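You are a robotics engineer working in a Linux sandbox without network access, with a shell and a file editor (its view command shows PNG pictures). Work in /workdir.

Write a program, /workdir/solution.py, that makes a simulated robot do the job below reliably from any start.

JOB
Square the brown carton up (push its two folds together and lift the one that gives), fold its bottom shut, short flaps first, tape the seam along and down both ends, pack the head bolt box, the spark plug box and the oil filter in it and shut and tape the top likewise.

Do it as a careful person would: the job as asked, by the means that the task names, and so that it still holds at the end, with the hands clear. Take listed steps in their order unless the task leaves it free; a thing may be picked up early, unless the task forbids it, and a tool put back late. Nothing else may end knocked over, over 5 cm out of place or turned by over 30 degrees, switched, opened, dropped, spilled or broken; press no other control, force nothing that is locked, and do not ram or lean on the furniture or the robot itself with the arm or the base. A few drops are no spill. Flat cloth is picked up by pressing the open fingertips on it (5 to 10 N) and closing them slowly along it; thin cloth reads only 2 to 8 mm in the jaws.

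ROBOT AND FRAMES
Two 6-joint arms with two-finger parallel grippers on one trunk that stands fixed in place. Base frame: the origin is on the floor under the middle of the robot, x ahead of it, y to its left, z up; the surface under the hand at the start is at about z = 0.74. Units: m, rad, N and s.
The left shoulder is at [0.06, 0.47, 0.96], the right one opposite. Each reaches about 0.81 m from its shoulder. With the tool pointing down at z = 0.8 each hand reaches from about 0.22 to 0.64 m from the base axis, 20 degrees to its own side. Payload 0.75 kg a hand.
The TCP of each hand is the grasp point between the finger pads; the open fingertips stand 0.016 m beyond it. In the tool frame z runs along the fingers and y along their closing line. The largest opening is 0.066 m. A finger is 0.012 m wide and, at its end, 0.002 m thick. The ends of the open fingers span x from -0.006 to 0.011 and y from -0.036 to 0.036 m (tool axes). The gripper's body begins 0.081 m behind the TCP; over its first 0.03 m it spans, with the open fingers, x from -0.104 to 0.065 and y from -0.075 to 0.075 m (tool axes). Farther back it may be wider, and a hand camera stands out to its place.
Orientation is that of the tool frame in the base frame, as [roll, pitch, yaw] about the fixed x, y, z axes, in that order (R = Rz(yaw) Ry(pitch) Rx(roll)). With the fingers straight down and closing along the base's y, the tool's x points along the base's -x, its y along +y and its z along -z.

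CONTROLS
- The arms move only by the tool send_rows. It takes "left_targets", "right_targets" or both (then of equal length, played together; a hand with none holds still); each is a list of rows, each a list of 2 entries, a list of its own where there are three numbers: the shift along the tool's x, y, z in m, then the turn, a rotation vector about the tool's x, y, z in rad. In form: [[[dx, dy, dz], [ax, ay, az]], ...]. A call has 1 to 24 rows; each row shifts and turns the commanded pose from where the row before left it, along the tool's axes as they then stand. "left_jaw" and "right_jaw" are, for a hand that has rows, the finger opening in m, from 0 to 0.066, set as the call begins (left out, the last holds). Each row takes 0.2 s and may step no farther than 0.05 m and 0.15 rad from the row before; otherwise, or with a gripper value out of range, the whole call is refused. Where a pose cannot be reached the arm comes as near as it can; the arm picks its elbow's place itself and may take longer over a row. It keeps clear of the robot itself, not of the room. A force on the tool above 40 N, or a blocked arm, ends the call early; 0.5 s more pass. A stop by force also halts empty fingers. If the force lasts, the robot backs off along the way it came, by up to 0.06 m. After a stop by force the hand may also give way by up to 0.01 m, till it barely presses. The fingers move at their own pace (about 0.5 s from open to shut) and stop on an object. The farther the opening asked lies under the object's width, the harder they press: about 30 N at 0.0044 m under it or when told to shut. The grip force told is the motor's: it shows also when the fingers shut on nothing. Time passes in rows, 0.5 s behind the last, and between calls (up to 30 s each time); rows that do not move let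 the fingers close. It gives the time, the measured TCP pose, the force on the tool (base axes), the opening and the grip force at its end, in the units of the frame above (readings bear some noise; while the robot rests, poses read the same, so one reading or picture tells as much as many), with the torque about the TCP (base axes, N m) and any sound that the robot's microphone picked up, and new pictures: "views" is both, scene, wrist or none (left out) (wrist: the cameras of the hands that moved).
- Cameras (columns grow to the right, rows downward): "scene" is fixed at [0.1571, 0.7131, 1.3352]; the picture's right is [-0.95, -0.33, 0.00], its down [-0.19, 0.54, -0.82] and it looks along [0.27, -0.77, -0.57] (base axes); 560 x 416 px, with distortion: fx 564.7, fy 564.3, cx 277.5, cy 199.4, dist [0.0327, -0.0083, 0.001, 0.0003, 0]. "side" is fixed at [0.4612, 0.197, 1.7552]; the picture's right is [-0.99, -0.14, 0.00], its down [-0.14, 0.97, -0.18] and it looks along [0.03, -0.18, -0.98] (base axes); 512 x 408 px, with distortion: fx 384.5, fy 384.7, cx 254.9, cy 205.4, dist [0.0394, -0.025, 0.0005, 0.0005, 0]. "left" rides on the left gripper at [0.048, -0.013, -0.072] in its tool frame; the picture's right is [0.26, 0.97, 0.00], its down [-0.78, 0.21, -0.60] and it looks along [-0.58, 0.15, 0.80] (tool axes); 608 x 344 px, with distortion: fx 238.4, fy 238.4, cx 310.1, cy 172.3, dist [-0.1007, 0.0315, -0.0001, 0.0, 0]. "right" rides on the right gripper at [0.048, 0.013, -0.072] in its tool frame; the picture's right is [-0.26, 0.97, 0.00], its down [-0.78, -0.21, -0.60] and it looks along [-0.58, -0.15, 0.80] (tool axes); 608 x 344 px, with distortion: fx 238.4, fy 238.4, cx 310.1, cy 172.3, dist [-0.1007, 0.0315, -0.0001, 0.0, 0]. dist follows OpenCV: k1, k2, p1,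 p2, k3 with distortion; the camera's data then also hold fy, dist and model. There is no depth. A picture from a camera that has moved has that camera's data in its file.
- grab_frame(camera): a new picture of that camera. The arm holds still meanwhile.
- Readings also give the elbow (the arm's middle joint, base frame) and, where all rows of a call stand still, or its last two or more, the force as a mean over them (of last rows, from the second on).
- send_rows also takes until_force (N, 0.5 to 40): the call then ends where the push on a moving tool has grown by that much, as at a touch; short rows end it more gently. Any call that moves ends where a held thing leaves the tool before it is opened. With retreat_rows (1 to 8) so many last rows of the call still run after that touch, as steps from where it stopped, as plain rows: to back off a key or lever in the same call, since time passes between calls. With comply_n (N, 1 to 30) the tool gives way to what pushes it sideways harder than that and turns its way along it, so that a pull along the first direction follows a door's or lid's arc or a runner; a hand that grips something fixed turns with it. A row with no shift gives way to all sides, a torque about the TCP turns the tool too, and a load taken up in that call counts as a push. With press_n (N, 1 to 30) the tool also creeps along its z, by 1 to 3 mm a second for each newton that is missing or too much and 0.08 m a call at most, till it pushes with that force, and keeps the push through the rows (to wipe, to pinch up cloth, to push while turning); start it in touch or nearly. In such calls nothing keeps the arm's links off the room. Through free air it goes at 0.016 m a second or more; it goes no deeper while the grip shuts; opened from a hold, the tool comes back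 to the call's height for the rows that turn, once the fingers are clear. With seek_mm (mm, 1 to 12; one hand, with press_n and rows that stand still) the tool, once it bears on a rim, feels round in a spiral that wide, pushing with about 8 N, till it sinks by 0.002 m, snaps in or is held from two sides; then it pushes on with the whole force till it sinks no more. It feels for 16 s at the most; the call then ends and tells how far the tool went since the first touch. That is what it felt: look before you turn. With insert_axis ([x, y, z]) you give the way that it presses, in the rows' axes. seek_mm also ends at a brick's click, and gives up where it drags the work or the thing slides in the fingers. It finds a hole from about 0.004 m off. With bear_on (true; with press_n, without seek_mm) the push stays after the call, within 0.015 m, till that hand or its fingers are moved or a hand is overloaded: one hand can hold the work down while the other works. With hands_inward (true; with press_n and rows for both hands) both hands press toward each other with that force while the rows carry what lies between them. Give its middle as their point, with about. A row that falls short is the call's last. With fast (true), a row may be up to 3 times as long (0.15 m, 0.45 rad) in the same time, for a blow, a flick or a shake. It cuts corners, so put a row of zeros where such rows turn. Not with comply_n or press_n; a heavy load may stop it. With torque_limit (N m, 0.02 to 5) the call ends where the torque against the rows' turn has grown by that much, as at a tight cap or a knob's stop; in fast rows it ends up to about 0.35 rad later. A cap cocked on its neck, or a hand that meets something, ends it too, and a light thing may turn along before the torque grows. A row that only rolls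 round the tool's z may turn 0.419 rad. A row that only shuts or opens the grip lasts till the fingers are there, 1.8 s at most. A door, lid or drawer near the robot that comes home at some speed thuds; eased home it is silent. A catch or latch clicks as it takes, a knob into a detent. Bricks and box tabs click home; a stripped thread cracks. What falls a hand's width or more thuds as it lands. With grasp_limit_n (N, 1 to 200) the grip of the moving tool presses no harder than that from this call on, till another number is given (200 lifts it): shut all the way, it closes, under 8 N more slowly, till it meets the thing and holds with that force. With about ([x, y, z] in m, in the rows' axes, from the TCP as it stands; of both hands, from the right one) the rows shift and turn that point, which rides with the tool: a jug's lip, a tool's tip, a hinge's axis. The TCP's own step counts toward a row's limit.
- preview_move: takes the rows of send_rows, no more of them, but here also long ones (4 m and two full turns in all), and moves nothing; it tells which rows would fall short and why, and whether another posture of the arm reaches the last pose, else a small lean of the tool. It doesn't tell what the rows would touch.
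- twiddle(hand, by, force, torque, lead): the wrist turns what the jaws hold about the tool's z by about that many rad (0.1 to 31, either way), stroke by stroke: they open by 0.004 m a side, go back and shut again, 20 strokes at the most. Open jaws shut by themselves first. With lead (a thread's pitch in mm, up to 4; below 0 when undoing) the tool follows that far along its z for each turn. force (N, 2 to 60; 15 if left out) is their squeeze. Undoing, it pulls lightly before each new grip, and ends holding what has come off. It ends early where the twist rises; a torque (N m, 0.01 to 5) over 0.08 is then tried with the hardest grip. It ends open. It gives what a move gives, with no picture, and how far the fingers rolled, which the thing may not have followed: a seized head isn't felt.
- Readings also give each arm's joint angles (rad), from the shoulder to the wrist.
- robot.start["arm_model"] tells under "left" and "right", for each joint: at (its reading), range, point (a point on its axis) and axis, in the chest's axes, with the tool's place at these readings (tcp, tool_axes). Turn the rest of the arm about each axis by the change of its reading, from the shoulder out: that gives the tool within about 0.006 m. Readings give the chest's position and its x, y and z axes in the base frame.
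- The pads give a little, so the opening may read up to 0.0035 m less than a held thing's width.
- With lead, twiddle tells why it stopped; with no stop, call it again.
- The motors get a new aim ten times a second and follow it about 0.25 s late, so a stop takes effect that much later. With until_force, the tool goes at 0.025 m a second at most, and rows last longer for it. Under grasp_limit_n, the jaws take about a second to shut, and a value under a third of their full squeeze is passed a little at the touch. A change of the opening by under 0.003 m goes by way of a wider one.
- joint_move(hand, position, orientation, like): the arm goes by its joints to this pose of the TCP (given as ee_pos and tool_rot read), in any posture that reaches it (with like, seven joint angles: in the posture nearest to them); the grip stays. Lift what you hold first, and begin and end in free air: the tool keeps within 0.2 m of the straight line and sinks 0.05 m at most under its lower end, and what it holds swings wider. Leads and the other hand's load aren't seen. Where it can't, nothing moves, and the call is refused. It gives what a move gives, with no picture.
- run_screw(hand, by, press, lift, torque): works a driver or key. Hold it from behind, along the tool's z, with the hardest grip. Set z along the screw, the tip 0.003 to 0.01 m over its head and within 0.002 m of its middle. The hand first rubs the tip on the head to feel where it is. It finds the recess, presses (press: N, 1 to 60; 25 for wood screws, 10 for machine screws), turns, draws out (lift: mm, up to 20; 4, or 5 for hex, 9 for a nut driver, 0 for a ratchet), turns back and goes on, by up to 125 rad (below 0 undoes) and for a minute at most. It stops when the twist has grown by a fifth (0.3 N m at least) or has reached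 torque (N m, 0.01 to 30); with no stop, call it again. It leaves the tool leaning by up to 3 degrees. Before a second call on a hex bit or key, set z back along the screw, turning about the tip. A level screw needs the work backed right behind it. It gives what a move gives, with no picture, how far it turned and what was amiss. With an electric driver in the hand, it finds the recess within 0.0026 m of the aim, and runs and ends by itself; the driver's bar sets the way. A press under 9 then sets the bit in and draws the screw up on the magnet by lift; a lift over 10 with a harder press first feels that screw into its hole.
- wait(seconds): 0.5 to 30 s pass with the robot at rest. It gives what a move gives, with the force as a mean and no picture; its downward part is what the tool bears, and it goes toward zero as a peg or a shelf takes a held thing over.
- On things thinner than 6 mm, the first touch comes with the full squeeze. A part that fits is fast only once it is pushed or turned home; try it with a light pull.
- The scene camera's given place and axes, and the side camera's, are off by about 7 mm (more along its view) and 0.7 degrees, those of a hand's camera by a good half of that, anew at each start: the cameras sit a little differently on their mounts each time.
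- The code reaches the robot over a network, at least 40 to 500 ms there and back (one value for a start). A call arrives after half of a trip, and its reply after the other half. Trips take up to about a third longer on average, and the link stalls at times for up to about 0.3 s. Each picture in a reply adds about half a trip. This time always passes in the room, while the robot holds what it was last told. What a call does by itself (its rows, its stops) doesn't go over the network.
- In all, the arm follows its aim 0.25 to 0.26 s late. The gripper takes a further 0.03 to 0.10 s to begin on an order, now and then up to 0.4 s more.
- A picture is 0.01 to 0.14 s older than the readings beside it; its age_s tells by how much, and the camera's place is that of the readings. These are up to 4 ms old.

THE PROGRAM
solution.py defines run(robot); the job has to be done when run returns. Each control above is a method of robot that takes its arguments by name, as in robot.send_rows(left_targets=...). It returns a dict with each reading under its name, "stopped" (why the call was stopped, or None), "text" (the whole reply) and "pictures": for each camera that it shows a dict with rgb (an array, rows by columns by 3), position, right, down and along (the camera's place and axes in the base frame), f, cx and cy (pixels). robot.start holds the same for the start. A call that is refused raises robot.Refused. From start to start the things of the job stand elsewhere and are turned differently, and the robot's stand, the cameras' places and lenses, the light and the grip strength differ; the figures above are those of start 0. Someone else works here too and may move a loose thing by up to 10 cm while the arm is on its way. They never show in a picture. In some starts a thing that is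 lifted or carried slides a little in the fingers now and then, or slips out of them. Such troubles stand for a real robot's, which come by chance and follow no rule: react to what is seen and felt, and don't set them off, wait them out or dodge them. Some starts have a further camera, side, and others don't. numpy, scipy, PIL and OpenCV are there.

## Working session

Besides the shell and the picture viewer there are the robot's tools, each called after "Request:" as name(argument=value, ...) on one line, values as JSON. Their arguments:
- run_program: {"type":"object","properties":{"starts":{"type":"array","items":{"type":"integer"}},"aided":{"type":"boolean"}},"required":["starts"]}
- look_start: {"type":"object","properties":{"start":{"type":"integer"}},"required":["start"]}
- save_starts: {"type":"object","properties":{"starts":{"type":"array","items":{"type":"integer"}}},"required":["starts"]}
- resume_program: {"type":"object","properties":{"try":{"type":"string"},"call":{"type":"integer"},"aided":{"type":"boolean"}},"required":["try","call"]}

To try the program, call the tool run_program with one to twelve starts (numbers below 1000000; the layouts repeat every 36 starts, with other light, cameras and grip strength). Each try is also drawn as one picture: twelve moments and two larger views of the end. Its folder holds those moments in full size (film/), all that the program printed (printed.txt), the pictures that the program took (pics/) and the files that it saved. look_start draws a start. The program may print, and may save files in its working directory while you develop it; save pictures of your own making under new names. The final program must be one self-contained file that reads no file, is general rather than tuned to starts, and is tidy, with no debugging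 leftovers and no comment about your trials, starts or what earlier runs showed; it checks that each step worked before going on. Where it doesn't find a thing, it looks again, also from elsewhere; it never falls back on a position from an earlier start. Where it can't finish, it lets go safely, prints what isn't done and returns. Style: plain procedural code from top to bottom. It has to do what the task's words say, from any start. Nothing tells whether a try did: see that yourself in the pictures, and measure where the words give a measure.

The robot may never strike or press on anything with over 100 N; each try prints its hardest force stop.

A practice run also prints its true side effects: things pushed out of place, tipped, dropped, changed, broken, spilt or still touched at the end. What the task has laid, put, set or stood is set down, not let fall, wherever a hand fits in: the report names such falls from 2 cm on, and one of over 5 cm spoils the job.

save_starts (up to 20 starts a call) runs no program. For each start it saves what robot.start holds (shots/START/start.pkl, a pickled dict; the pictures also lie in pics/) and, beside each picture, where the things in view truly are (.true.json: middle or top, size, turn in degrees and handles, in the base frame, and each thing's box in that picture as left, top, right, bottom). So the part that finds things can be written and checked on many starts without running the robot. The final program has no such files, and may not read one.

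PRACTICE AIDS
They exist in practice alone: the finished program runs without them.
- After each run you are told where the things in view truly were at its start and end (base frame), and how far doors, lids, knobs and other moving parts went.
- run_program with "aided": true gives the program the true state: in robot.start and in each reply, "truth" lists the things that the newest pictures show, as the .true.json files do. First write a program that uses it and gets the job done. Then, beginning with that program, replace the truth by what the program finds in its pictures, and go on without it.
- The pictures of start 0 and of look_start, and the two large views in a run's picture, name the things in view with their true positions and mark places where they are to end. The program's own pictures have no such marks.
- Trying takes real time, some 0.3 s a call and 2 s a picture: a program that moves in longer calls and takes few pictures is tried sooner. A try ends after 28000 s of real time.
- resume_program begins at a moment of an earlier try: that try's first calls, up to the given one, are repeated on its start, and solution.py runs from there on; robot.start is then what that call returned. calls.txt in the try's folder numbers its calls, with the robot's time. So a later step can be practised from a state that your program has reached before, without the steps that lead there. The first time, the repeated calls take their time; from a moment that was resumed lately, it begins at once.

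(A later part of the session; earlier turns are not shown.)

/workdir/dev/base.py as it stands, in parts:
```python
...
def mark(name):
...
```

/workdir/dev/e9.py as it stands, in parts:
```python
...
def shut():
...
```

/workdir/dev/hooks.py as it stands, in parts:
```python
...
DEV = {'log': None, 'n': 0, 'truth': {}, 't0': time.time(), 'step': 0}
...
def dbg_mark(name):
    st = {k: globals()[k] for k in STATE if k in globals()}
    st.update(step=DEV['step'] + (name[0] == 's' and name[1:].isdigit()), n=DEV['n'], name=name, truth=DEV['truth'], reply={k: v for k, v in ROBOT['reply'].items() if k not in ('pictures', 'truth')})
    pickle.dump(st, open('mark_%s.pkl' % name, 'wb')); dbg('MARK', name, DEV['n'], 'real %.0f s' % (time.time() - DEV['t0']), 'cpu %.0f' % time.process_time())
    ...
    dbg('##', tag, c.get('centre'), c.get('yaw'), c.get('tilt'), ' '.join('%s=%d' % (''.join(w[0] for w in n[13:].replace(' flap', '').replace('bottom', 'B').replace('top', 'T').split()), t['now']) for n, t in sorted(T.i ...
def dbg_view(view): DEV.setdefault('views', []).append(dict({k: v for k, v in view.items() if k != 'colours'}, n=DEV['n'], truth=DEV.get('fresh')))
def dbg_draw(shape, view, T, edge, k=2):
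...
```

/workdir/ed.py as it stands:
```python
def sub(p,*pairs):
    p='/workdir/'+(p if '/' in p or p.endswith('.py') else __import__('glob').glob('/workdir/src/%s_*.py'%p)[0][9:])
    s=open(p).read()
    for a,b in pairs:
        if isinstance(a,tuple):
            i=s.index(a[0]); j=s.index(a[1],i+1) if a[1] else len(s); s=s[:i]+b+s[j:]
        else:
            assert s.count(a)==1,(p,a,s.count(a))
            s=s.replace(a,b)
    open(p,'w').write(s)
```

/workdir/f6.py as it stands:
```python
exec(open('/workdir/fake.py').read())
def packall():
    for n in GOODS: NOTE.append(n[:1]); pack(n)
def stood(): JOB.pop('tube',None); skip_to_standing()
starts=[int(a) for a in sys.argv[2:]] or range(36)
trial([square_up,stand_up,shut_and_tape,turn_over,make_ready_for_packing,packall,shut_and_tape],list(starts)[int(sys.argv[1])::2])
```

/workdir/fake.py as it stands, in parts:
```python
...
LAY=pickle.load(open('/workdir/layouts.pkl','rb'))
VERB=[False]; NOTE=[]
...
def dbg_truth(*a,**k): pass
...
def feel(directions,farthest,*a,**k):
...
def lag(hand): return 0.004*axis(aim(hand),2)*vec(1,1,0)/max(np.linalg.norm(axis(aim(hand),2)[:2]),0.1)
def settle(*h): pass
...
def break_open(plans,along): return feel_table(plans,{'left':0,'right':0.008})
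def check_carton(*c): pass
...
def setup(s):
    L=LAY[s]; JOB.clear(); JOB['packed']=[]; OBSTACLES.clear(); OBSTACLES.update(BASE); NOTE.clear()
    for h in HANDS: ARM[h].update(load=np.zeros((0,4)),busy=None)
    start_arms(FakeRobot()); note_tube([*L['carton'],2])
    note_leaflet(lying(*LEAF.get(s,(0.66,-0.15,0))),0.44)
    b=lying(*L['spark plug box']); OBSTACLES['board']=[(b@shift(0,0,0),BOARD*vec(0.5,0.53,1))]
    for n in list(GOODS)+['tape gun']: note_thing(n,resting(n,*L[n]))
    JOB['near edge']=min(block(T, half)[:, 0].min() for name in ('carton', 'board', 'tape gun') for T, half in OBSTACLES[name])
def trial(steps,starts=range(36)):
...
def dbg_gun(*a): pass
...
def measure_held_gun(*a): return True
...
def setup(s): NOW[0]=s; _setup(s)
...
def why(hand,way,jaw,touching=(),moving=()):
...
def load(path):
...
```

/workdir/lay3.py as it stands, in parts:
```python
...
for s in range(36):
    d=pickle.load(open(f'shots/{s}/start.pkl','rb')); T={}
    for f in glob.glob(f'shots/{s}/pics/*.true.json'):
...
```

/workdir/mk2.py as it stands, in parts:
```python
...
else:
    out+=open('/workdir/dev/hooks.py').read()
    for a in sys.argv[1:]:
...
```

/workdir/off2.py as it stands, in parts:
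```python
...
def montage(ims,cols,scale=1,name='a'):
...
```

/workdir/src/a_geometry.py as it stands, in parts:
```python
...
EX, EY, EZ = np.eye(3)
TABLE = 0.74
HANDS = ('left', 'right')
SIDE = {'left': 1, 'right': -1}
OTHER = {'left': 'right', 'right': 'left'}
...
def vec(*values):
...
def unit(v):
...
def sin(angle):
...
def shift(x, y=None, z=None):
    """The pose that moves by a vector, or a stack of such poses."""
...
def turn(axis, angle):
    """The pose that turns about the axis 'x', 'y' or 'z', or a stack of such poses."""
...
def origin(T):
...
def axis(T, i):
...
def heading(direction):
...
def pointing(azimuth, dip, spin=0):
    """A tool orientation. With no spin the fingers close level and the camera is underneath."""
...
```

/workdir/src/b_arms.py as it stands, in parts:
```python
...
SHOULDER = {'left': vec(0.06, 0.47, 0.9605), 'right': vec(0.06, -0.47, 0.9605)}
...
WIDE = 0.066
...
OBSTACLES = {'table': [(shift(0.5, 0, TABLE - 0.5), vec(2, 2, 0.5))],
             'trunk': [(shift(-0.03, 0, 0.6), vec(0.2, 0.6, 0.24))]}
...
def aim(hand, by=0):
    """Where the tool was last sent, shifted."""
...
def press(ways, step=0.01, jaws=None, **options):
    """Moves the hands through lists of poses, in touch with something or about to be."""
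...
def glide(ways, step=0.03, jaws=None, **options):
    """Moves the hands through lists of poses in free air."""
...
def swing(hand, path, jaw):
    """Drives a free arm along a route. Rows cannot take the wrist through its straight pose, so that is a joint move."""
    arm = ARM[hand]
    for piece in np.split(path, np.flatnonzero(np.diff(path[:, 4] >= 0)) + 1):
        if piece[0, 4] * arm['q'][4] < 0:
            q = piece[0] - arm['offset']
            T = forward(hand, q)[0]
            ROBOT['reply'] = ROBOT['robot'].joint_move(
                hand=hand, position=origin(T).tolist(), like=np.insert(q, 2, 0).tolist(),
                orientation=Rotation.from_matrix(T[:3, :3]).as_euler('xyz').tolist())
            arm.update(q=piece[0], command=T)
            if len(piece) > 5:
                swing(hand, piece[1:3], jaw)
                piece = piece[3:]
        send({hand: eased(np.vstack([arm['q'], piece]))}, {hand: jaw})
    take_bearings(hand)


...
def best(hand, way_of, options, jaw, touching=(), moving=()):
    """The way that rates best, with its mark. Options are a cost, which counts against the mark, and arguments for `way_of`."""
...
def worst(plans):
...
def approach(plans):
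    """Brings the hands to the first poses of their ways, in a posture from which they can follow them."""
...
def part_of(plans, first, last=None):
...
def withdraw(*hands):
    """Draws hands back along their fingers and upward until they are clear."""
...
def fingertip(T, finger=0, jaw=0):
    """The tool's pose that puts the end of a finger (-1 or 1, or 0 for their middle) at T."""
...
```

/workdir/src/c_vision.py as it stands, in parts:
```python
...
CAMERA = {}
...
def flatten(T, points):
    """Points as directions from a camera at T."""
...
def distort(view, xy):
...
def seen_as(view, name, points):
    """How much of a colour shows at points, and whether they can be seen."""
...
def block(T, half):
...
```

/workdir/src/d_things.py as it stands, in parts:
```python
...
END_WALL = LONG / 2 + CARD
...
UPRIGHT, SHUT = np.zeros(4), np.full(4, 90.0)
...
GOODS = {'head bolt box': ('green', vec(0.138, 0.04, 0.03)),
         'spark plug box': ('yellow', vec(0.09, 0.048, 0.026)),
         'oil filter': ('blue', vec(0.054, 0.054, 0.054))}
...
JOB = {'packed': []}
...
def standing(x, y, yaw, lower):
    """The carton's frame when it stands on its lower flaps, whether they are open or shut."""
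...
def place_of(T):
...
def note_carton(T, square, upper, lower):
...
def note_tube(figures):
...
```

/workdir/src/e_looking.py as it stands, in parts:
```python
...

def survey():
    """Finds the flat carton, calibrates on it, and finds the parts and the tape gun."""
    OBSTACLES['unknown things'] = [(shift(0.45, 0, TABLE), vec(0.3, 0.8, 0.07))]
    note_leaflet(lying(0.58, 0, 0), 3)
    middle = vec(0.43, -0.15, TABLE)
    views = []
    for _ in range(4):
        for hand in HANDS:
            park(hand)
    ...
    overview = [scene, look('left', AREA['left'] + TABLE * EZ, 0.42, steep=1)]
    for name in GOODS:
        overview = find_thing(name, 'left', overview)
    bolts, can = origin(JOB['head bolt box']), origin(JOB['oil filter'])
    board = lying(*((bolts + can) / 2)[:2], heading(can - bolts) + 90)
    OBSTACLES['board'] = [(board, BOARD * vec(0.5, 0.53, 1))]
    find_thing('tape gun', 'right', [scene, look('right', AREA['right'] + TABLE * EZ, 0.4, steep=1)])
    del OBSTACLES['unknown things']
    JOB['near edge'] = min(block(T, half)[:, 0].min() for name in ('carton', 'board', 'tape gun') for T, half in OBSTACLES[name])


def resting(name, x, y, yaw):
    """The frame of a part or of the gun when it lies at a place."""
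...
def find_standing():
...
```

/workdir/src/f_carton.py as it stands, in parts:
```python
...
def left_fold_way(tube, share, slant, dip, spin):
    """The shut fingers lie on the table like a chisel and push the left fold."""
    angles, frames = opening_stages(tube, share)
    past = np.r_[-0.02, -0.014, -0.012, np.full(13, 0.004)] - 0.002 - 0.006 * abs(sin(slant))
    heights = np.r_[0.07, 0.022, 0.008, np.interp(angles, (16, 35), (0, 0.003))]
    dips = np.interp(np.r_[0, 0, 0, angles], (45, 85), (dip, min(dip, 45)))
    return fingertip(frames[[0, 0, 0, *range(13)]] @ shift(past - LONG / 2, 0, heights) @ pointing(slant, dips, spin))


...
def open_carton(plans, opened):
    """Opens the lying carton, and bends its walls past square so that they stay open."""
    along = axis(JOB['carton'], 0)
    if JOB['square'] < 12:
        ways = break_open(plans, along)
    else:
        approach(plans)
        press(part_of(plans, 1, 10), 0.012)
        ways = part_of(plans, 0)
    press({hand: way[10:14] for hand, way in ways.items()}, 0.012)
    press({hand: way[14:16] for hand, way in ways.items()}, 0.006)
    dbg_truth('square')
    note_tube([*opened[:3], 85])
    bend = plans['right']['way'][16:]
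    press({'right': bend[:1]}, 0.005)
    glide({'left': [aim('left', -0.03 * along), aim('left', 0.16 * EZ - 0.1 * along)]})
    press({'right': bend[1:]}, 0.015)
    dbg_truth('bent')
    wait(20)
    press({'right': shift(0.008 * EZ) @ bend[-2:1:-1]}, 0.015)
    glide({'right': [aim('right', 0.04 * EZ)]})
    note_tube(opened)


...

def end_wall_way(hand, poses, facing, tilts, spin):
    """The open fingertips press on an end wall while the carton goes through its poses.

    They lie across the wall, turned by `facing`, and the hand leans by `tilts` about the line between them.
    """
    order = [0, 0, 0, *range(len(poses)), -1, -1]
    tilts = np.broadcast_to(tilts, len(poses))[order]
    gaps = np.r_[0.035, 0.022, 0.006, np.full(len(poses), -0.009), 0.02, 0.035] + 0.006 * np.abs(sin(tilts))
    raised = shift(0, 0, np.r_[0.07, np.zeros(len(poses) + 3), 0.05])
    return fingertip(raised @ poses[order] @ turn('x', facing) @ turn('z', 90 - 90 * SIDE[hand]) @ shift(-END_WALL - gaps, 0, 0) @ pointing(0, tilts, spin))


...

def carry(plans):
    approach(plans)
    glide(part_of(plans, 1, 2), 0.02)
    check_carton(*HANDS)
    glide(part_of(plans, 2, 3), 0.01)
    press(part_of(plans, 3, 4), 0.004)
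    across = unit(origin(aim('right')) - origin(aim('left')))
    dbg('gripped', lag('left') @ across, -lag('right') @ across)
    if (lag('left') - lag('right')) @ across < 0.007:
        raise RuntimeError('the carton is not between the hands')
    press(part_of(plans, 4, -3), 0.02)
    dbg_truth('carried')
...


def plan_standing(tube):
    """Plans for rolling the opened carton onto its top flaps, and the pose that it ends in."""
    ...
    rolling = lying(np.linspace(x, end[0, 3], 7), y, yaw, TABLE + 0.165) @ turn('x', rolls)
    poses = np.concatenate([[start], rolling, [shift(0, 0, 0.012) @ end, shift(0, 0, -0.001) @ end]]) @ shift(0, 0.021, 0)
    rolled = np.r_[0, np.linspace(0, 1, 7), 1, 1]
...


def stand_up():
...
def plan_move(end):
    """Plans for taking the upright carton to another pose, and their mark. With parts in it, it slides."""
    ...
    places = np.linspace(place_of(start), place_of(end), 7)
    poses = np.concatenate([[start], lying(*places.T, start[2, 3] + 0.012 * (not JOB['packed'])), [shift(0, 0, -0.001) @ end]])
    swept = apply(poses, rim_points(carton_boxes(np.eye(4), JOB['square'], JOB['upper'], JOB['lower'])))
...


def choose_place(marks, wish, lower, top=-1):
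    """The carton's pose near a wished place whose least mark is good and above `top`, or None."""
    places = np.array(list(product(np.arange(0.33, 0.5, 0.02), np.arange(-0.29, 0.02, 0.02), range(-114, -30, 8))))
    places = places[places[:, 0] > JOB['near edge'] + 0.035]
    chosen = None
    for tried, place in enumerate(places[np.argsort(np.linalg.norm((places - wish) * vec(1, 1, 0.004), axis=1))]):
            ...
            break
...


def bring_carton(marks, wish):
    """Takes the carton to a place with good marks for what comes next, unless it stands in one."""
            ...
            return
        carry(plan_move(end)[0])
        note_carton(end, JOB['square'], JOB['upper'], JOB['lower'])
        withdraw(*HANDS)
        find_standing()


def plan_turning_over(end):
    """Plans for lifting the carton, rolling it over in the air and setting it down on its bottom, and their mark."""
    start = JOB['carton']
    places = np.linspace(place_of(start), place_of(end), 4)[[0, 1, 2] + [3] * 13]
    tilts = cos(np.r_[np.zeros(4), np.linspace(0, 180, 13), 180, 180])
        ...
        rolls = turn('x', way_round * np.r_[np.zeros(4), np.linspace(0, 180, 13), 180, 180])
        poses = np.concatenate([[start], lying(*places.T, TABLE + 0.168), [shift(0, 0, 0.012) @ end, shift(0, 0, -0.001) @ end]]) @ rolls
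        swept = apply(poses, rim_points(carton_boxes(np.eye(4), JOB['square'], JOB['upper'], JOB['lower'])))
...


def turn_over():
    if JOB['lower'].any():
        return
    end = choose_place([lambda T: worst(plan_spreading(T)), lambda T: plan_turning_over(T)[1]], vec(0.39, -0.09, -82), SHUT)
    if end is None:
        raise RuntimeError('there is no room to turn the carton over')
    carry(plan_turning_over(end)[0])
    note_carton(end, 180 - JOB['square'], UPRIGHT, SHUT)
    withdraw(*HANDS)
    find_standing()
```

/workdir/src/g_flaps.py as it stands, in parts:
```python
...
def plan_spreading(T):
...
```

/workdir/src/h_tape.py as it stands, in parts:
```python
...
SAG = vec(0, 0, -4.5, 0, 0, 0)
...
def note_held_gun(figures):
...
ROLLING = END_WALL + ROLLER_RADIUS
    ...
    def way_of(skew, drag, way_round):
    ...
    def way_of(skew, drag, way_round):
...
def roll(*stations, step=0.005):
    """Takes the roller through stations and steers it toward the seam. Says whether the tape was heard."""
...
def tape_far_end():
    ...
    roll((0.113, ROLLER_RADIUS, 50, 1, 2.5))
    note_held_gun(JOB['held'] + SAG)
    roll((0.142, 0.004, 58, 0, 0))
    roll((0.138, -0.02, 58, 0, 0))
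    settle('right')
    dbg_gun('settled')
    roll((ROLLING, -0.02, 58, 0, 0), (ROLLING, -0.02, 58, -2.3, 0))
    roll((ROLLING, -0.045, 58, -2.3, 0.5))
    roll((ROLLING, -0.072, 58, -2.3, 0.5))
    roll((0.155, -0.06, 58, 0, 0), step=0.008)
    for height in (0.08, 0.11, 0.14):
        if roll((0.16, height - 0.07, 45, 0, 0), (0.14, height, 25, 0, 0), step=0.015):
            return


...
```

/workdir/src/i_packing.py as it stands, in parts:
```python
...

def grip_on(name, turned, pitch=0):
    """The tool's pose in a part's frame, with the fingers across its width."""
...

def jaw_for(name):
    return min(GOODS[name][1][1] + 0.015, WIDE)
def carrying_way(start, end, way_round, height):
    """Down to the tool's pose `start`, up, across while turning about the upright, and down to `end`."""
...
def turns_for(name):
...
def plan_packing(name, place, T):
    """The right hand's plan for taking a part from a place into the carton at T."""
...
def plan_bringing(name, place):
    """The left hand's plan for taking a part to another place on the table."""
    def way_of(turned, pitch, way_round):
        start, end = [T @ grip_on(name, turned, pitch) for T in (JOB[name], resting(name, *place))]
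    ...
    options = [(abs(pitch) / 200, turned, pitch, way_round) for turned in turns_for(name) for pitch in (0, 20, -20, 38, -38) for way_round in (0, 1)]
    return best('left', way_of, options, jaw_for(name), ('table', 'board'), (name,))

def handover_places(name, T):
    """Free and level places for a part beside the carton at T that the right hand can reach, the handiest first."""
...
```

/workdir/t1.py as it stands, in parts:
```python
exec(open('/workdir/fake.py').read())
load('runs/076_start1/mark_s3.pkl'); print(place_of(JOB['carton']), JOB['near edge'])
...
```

View /workdir/v/a.png

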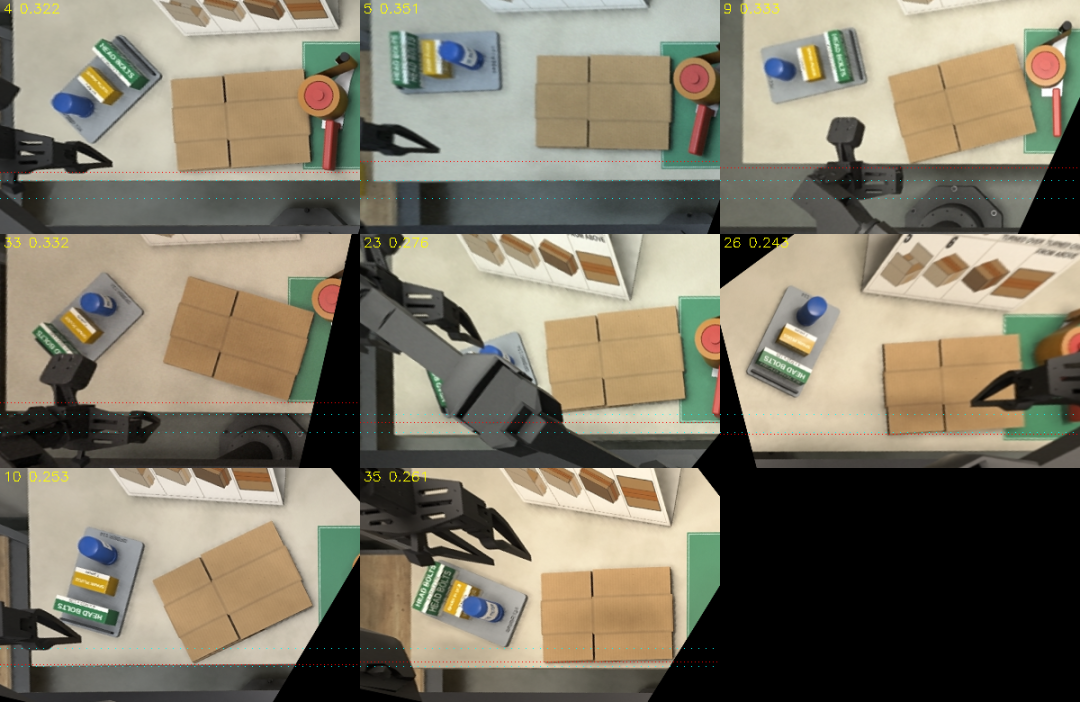

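```bash
cd /workdir && cat > /tmp/e2.py <<'E'
exec(open('/workdir/ed.py').read())
sub('e', ("def survey():", '''def near_edge(view):
    """How far ahead the table begins: at the straight step from dark to bright, not far from the nearest thing on it."""
    nearest = min(block(T, half)[:, 0].min() for name in ('carton', 'board', 'tape gun') for T, half in OBSTACLES[name])
    xs = nearest + np.arange(-0.1, 0.04, 0.003)
    brightness = seen_as(view, 'white', origin(shift(xs[:, None], np.arange(-0.25, 0.3, 0.01), TABLE)))[0]
    steps = np.percentile(brightness[4:] - brightness[:-4], 70, axis=1)
    dbg('EDGE', nearest, xs[2 + steps.argmax()], steps.max())
    return xs[2 + steps.argmax()] + 0.005 if steps.max() > 0.12 else nearest


def survey():'''),
("    JOB['near edge'] = min(block(T, half)[:, 0].min() for name in ('carton', 'board', 'tape gun') for T, half in OBSTACLES[name])", "    JOB['near edge'] = near_edge(scene)"))
E
python3 /tmp/e2.py; cat > t2.py <<'E'
exec(open('/workdir/fake.py').read())
def eye(view): return view['mount']
out=[]
def dbg(*a): out.append(a[1:])
ims=[]; E={}
for s in range(36):
    st=pickle.load(open(f'shots/{s}/start.pkl','rb')); p=st['pictures']['scene']
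    T=shift(p['position']); T[:3,:3]=np.column_stack([p['right'],p['down'],p['along']]); CAMERA['scene']={'tints':[]}
    view=dict(name='scene',rgb=p['rgb'],colours={},mount=T,focus=vec(p['f'],p.get('fy',p['f'])),centre=vec(p['cx'],p['cy']),dist=np.array(p.get('dist',np.zeros(5)),float))
    X,Y=np.meshgrid(np.arange(0.42,0.14,-0.0025),np.arange(0.35,-0.3,-0.0025),indexing='ij'); P=np.stack([X,Y,0*X+TABLE],-1)
    px=distort(view,flatten(T,P)).astype(np.float32); im=cv2.remap(p['rgb'],px[...,0],px[...,1],cv2.INTER_LINEAR)
    setup(s); e=E[s]=near_edge(view); im[int((0.42-e)/0.0025),::4]=(255,0,0)
    cv2.putText(im,'%d %.3f %.3f %.2f'%(s,*out[-1]),(3,14),0,0.45,(0,0,255),1); ims.append(im)
montage(ims,5,0.9); pickle.dump(E,open('edges.pkl','wb'))
E
python3 t2.py
```

```text
(no output)
```

View /workdir/v/a.png

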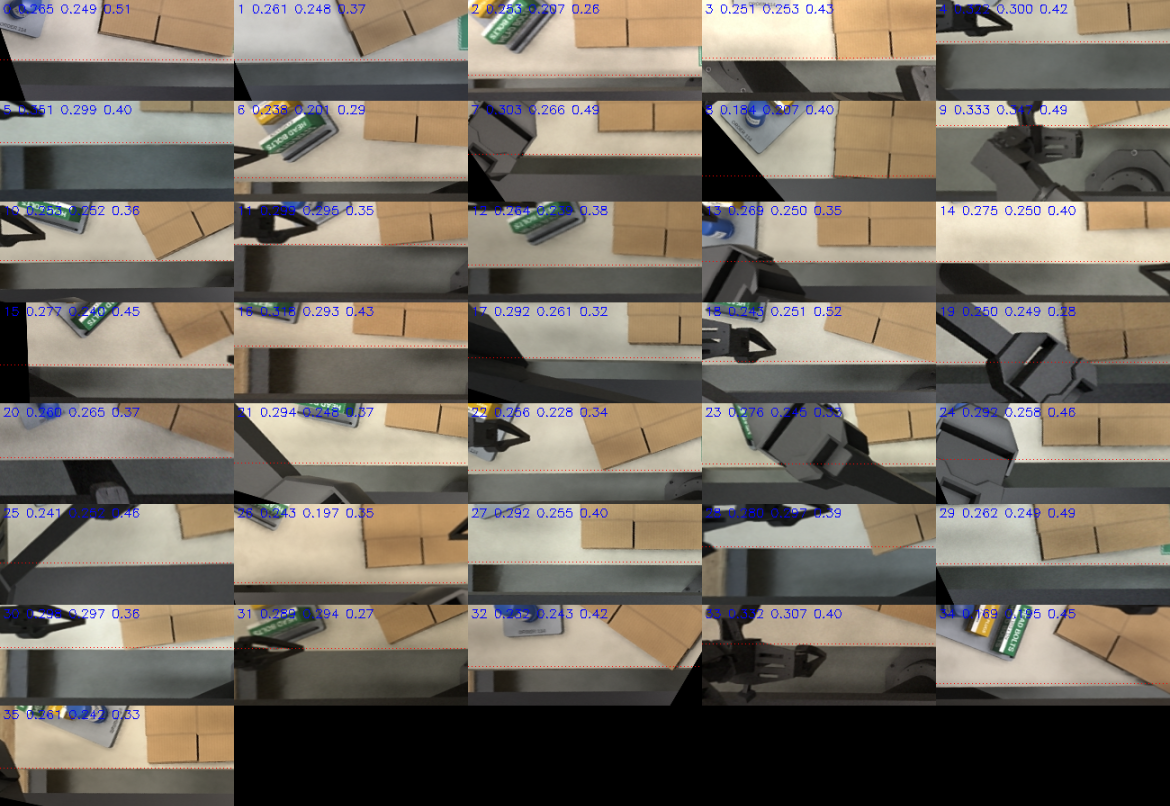

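```bash
cd /workdir && cat > /tmp/e3.py <<'E'
exec(open('/workdir/ed.py').read())
sub('f',
("np.interp(angles, (16, 35), (0, 0.003))]", "np.interp(angles, (16, 35, 66), (0, 0.003, 0.012))]"),
("""    along = axis(JOB['carton'], 0)
    if JOB['square'] < 12:
        ways = break_open(plans, along)
    else:
        approach(plans)
        press(part_of(plans, 1, 10), 0.012)
        ways = part_of(plans, 0)
""", """    along = axis(JOB['carton'], 0)
    if JOB['square'] < 12:
        ways = break_open(plans, along)
    else:
        approach(plans)
        press(part_of(plans, 1, 10), 0.012)
        ways = part_of(plans, 0)
    note_tube([*JOB['tube'][:3], 66])
"""),
("""    bend = plans['right']['way'][16:]
    press({'right': bend[:1]}, 0.005)
""", """    bend = plans['right']['way'][16:]
    eased_bend = shift(0, 0, np.maximum(0.008 - 0.0016 * np.arange(len(bend)), 0)) @ bend
    press({'right': eased_bend[:1]}, 0.005)
    if lag('right')[2] < -0.007:
        bend = eased_bend
    else:
        press({'right': bend[:1]}, 0.005)
"""),
(("def end_wall_way(", "def plan_standing("), '''def end_wall_way(hand, poses, facing, tilts, spin, slant=0):
    """The fingertips press on an end wall while the carton goes through its poses.

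    They lie across the wall, turned by `facing`, and the hand leans by `tilts` about the line between them.
    """
    order = [0, 0, 0, *range(len(poses)), -1, -1]
    R = pointing(slant, np.broadcast_to(tilts, len(poses))[order], spin)
    gaps = np.r_[0.035, 0.022, 0.006, np.full(len(poses), -0.009), 0.02, 0.035] + np.abs(R[:, 0, :2]) @ vec(0.006, 0.002)
    raised = shift(0, 0, np.r_[0.07, np.zeros(len(poses) + 3), 0.05])
    return fingertip(raised @ poses[order] @ turn('x', facing) @ turn('z', 90 - 90 * SIDE[hand]) @ shift(-END_WALL - gaps, 0, 0) @ R)


def plan_carry(poses, facing, tilt_options):
    """Both hands bear on the end walls with open fingers. If one cannot, it comes slantwise with shut fingers, as a pivot."""
    options = [(cost + spin / 1800, tilts, spin) for cost, tilts in tilt_options for spin in (0, 180)]
    plans = {hand: best(hand, lambda *choice: end_wall_way(hand, poses, facing, *choice), options, WIDE, (), ('carton',)) for hand in HANDS}
    hand = min(HANDS, key=lambda hand: plans[hand]['mark'])
    if plans[hand]['mark'] < 0.15 and plans[OTHER[hand]]['mark'] > -0.3:
        level = shift(origin(poses)) @ turn('z', heading(axis(poses, 0)))
        options = [(0.6 + slant ** 2 / 9000, dip, spin, slant) for slant, dip in ((22, 30), (-22, 30), (36, 20), (-36, 20)) for spin in (0, 90, 180, -90)]
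        pivot = best(hand, lambda *choice: end_wall_way(hand, level, 0, *choice), options, 0, (), ('carton',))
        pivot['mark'] = min(pivot['mark'], 0.26)
        plans[hand] = max(plans[hand], pivot, key=lambda plan: plan['mark'])
    return plans


def carry(plans, *state):
    """Takes the carton between the hands to where it has a new state, and sets it down by feel."""
    approach(plans)
    glide(part_of(plans, 1, 2), 0.02)
    check_carton(*HANDS)
    glide(part_of(plans, 2, 3), 0.01)
    press(part_of(plans, 3, 4), 0.004)
    across = unit(origin(aim('right')) - origin(aim('left')))
    dbg('gripped', lag('left') @ across, -lag('right') @ across)
    if (lag('left') - lag('right')) @ across < 0.007:
        raise RuntimeError('the carton is not between the hands')
    press(part_of(plans, 4, -3), 0.02)
    JOB.pop('tube', None)
    note_carton(*state)
    dbg_truth('carried')
    height = (aim('left') - plans['left']['way'][-3])[2, 3]
    before = lag('left') + lag('right')
    while height > 0.003 and (before - lag('left') - lag('right'))[2] < 0.007:
        press({hand: [aim(hand, -0.004 * EZ)] for hand in HANDS})
        height -= 0.004
    dbg_truth('set %.0f' % (height * 1000))
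    press({hand: shift(height * EZ) @ way for hand, way in part_of(plans, -2, -1).items()}, 0.005)
    glide(part_of(plans, -1))
    withdraw(*HANDS)
    find_standing()


'''),
("[shift(0, 0, 0.012) @ end, shift(0, 0, -0.001) @ end]]) @ shift(0, 0.021, 0)", "[shift(0, 0, 0.019) @ end, shift(0, 0, -0.001) @ end]]) @ shift(0, 0.021, 0)"),
("[shift(0, 0, 0.012) @ end, shift(0, 0, -0.001) @ end]]) @ rolls", "[shift(0, 0, 0.019) @ end, shift(0, 0, -0.001) @ end]]) @ rolls"),
("""    carry(plans)
    del JOB['tube']
    note_carton(end, 85, UPRIGHT, UPRIGHT)
    withdraw(*HANDS)
    find_standing()
""", "    carry(plans, end, 85, UPRIGHT, UPRIGHT)\n"),
("""        carry(plan_move(end)[0])
        note_carton(end, JOB['square'], JOB['upper'], JOB['lower'])
        withdraw(*HANDS)
        find_standing()
""", "        carry(plan_move(end)[0], end, JOB['square'], JOB['upper'], JOB['lower'])\n"),
("start[2, 3] + 0.012 * (not JOB['packed'])", "start[2, 3] + 0.011 * (not JOB['packed'])"),
("    places = places[places[:, 0] > JOB['near edge'] + 0.035]\n", "    places = places[places[:, 0] > min(JOB['near edge'] + 0.06, max(JOB['near edge'] + 0.03, 0.385))]\n"),
("""def plan_turning_over(end):""", "def plan_turning_over(start, end):"),
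("""and their mark.\"\"\"
    start = JOB['carton']
    places = np.linspace(place_of(start), place_of(end), 4)""", """and their mark.\"\"\"
    places = np.linspace(place_of(start), place_of(end), 4)"""),
(("def turn_over():", None), '''def turn_over():
    if JOB['lower'].any():
        return
    wish = vec(0.39, -0.09, -82)
    marks = [lambda T: worst(plan_spreading(T)), lambda T: plan_turning_over(JOB['carton'], T)[1]]
    end = choose_place(marks, wish, SHUT, 0.1)
    if end is None:
        bring_carton([lambda T: plan_turning_over(T, standing(*place_of(T), SHUT))[1]], wish)
        end = choose_place(marks, wish, SHUT, -0.3)
    if end is None:
        raise RuntimeError('there is no room to turn the carton over')
    carry(plan_turning_over(JOB['carton'], end)[0], end, 180 - JOB['square'], UPRIGHT, SHUT)


'''))
sub('h', (("""    note_held_gun(JOB['held'] + SAG)""", """    roll((ROLLING, -0.045, 58, -2.3, 0.5))"""), '''    note_held_gun(JOB['held'] + SAG)
    pried = JOB['held'][2]
    roll((0.142, 0.004, 58, 0, 0))
    measure_held_gun()
    roll((0.14, -0.022, 58, 0, 0))
    settle('right')
    dbg_gun('settled')
    roll((ROLLING, -0.022, 58, 0, 0))
    JOB['held'][2] = pried
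    roll((ROLLING, -0.022, 58, -2.3, 0))
'''))
sub('fake.py', ("    JOB['near edge']=min(block(T, half)[:, 0].min() for name in ('carton', 'board', 'tape gun') for T, half in OBSTACLES[name])", "    JOB['near edge']=pickle.load(open('/workdir/edges.pkl','rb'))[s]"))
E
python3 /tmp/e3.py; cat > t1.py <<'E'
exec(open('/workdir/fake.py').read())
VERB[0]=True
load('runs/076_start1/mark_s3.pkl'); t=time.time(); turn_over(); print(time.time()-t)
load('runs/076_start3/mark_s1.pkl'); t=time.time(); stand_up(); print(time.time()-t)
VERB[0]=False
setup(4); JOB.pop('tube'); note_carton(standing(0.39,-0.23,-82,SHUT),90,vec(0,0,-65,-65),SHUT)
n='head bolt box'
for p in handover_places(n,JOB['carton'])[:8]: print(p,plan_packing(n,p,JOB['carton'])['mark'],plan_bringing(n,p)['mark'])
pl=plan_bringing(n,p); why('left',pl['way'],pl['jaw'],('table','board'),(n,)); print(place_of(JOB[n]),pl['choice'])
for s in range(36): print(s,np.round(LAY[s][n],2),np.round(np.linalg.norm(LAY[s][n][:2]-SHOULDER['left'][:2]),2),end='; ')
E
python3 t1.py | cut -c1-1500
```

```text
place [  0.37  -0.09 -82.  ] 0.26 97
approach {left:(0.7805 ([ 15.     15.     15.     15.     15.     14.489  12.99   10.607   7.5     3.882   0.     -8.8   -17.    -24.042 -29.445 -32.841 -34.    -34.    -34.   ] 0)) right:(0.26 (30 90 -22))}
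gripped 0.003999 0.003739
4.44189453125
approach {left:(0.26 (30 0 22)) right:(1 ([30.    30.    28.667 27.333 26.    24.667 23.333 22.    22.    22.   ] 0))}
gripped 0.003706 0.003706
0.26672911643981934
[ 0.36  -0.005  0.   ] 0.49509281577461733 -1.9816152935680975
[ 0.38  -0.005  0.   ] 0.28202833536947747 -1.9816152935680975
[ 0.36  -0.005 30.   ] 0.49509281577461733 -1.9816152935680975
[ 0.36 -0.02  0.  ] 0.49509281577461733 -1.9816152935680975
[ 0.34  0.01 90.  ] 0.49509281577461733 -1.9816152935680975
[ 0.38 -0.02  0.  ] 0.49509281577461733 -2.101801891810502
[ 0.38  -0.005 30.   ] 0.28202833536947747 -1.9816152935680975
[ 0.4  -0.02  0.  ] 0.31658019886998146 -2.101801891810502
left b1 m-0.63@0/36 q[ 42  71  11 -20  96  84] jump0.2 spark plug box-18 | b-1 m-0.63@0/36 q[ 42  71  11 160 -96 -96] jump6.2 spark plug box-18
[   0.605    0.078 -136.   ] [180, 20, 1]
0 [   0.54    0.26 -105.  ] 0.53; 1 [  0.54   0.24 174.  ] 0.53; 2 [  0.36   0.18 138.  ] 0.41; 3 [  0.62   0.18 -93.  ] 0.63; 4 [   0.6     0.08 -136.  ] 0.67; 5 [0.62 0.26 2.  ] 0.59; 6 [  0.34   0.14 124.  ] 0.43; 7 [ 0.41  0.25 70.  ] 0.41; 8 [   0.49    0.08 -136.  ] 0.58; 9 [   0.64    0.11 -167.  ] 0.68; 10 [ 0.39  0.17 74.  ] 0.45; 11 [  0.56   0.2  -59.  ] 0.57; 12 [  0.38   0.08 116.  ] 0.51; 13 [  0.5    0.26 -94.  ] 0.49; 14 [ 0.5   0.29 14.  ] 0.47; 15 [  0.42   0.11 135.  ] 0.51; 16 [ 0.43  0.26 78.  ] 0.42; 17 [   0.5     0.07 -178.  ] 0.59; 18 [ 0.43  0.26 80.  ] 0.42; 19 [  0.55   0.16 162.  ] 0.57; 20 [  0.57   0.3  -68.  ] 0.54; 21 [ 0.41  0.06 78.  ] 0.54; 22 [   0.51    0.28 -115.  ] 0.49; 23 [ 0.38  0.18 19.  ] 0.43; 24 [  0.53   0.33 -78.  ] 0.49; 25 [   0.52    0.09 -162.  ] 0.6; 26 [ 0.42  0.28 64.  ] 0.41; 27 [   0.52    0.12 -158.  ] 0.58; 28 [  0.56   0.02 167.  ] 0.67; 29 [0.5  0.37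 2.  ] 0.45; 30 [   0.58    0.2  -158.  ] 0.59; 31 [  0.38   0.19 111.  ] 0.42; 32 [  0.56   0.17 -87.  ] 0.58; 33 [ 0.48  0.27 45.  ] 0.46; 34 [  0.36   0.18 158.  ] 0.42; 35 [  0.46   0.24 -22.  ] 0.46; 
```

```bash
cd /workdir && for s in 1 2 3; do grep -E '^MARK|^END' runs/076_start$s/log.txt | tail -2 | tr '\n' ' '; ls -l --time-style=full-iso runs/076_start$s/ runs/076_start$s/pics | awk '{print $7}' | sort | sed -n '4p;$p' | cut -c1-8 | tr '\n' ' '; ls runs/076_start$s/pics/*.png | wc -l; done; ls runs | awk -F_ '{c[$1]++} END{for(k in c) if(c[k]>1) print k,c[k]}' | sort; df -h . | tail -1
```

```text
MARK s3 422 real 1439 s cpu 27 END 923.7  16:22:46 164
MARK s4 381 real 1259 s cpu 33 END 869.4  16:17:48 161
MARK s1 138 real 456 s cpu 15 END 314.1  15:59:32 52
006 2
007 2
055 6
056 3
061 3
062 3
063 3
076 3
/dev/vda        252G  3.3G   78G   4% /
```

```bash
cd /workdir && for d in runs/055*; do echo $d $(stat -c %y $d/printed.txt | cut -c12-19) $(tail -1 $d/calls.txt | cut -c1-40) $(grep -h MARK $d/log.txt | tail -1); done
cat > /tmp/e4.py <<'E'
exec(open('/workdir/ed.py').read())
sub('i', (("def grip_on(", "def jaw_for("), '''def grip_on(name, turned, pitch=0, lean=0):
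    """The tool's pose in a part's frame, with the fingers across its width. Fingers that lean tip the part as they shut."""
    height = GOODS[name][1][2] * (0.35 if name == 'oil filter' else 0.25)
    return fingertip(shift(0, 0, max(height, 0.003 + jaw_for(name) / 2 * abs(sin(lean)))) @ turn('x', lean) @ pointing(turned, 90 - pitch))


'''),
(("    def way_of(turned, pitch, way_round):", "    return best('left'"), '''    def way_of(turned, pitch, lean, way_round):
        start, end = JOB[name] @ grip_on(name, turned, pitch, lean), resting(name, *place) @ grip_on(name, turned, pitch)
        return carrying_way(start, end, way_round, max(start[2, 3], end[2, 3]) + 0.09)

    leans = (0, 14, -14, 24, -24) if name == 'head bolt box' else (0, 14, -14) if name == 'spark plug box' else (0,)
    options = [(abs(pitch) / 200 + abs(lean) / 40, turned, pitch, lean, way_round)
               for turned, pitch, lean, way_round in product(turns_for(name), (0, 20, -20, 38, -38), leans, (0, 1))]
'''))
E
python3 /tmp/e4.py; export OMP_NUM_THREADS=1; (timeout 400 python3 f6.py 0 4 9 5 3 > v/f0.txt 2>&1 & timeout 400 python3 f6.py 1 4 9 5 3 > v/f1.txt 2>&1; wait); cat v/f0.txt v/f1.txt
```

```text
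runs/055_start14 09:17:58 41 90.5 s send_rows MARK end 41 real 105 s cpu 1
runs/055_start20 09:17:58 41 79.4 s send_rows MARK end 41 real 96 s cpu 1
runs/055_start21 09:18:33 43 108.4 s send_rows MARK end 43 real 116 s cpu 1
runs/055_start3 09:17:59 43 101.3 s send_rows MARK end 43 real 118 s cpu 1
runs/055_start31 09:17:57 41 93.1 s send_rows MARK end 41 real 110 s cpu 1
runs/055_start9 09:18:37 43 94.8 s send_rows MARK end 43 real 103 s cpu 1
 4 | drag>0.39,-0.08,-86 1.0/0.6 1.0/1.0 | 1.0/1.0 | @0.39,-0.17,-42 m0.8 n11 0.7/0.7 1.0/1.0 1.0/1.0 0.7 1.0 low0.7,-15,0.00 | @0.37,-0.05,-74 m0.5 n59 0.5/0.6 | 1.0/1.0 @0.39,-0.23,-82 m0.7 n28 1.0/0.7 | h >0.36,-0.00,0 -0.0 0.5 s >0.34,-0.00,0 -0.0 0.2 o >0.34,-0.00,120 1.0 0.4 | @0.39,-0.17,-42 m0.4 n74 0.3/0.5 1.0/1.0 1.0/1.0 1.0 0.7 low0.7,-15,0.00   sim 1154 cpu 15
 5 | drag>0.39,-0.08,-86 0.6/1.0 1.0/1.0 | 1.0/1.0 | @0.39,-0.17,-42 m0.8 n11 0.7/0.7 1.0/1.0 1.0/1.0 0.6 1.0 low0.7,-15,0.04 | @0.37,-0.05,-74 m0.5 n59 0.5/0.6 | 1.0/1.0 @0.43,-0.21,-82 m0.7 n28 1.0/1.0 | h >0.36,0.00,0 0.6 0.5 s >0.34,0.02,0 0.4 0.2 o >0.34,0.00,0 0.5 0.4 | @0.39,-0.17,-42 m0.4 n74 0.3/0.6 1.0/1.0 1.0/1.0 1.0 0.7 low0.7,-15,0.04   sim 1142 cpu 13
 9 | drag>0.44,-0.08,-86 0.9/0.8 1.0/1.0 | 0.9/1.0 | @0.39,-0.17,-42 m0.8 n11 0.7/0.7 1.0/1.0 1.0/1.0 0.6 1.0 low0.7,12,0.17 | @0.39,-0.03,-82 m0.5 n61 0.5/0.6 | 0.9/1.0 @0.43,-0.23,-82 m0.7 n28 0.9/1.0 | h >0.39,-0.02,90 0.1 0.5 s >0.39,-0.02,90 0.3 0.2 o >0.39,-0.02,0 0.5 0.4 | @0.41,-0.13,-42 m0.4 n74 0.5/0.3 1.0/0.7 1.0/1.0 1.0 0.5 low0.9,15,0.17   sim 1160 cpu 15
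 3 | 0.8/1.0 | 0.8/1.0 | @0.39,-0.17,-42 m0.8 n11 0.7/0.7 1.0/1.0 1.0/1.0 0.4 1.0 low0.5,-15,0.04 | @0.35,-0.07,-74 m0.5 n58 0.5/0.6 | 1.0/1.0 @0.43,-0.21,-82 m0.7 n28 1.0/0.8 | h >0.33,0.02,30 0.2 0.5 s >0.31,0.00,0 0.4 0.2 o >0.31,0.00,0 1.0 0.4 | @0.39,-0.17,-42 m0.4 n74 0.3/0.6 1.0/1.0 1.0/1.0 1.0 0.7 low0.5,15,0.04   sim 1121 cpu 13
```

```bash
cd /workdir && python3 - <<'E'
exec(open('/workdir/ed.py').read())
sub('i', ("    leans = (0, 14, -14, 24, -24) if name == 'head bolt box' else (0, 14, -14) if name == 'spark plug box' else (0,)\n",
 "    leans = {'head bolt box': (0, 14, -14, 24, -24), 'spark plug box': (0, 7, -7, 14, -14), 'oil filter': (0,)}[name]\n"))
sub('dev/hooks.py', ("def dbg_view(view): DEV.setdefault('views', []).append(", "def dbg_view(view): del DEV.setdefault('views', [])[:-12]; DEV['views'].append("))
E
./mk2.py
```

```text
(no output)
```

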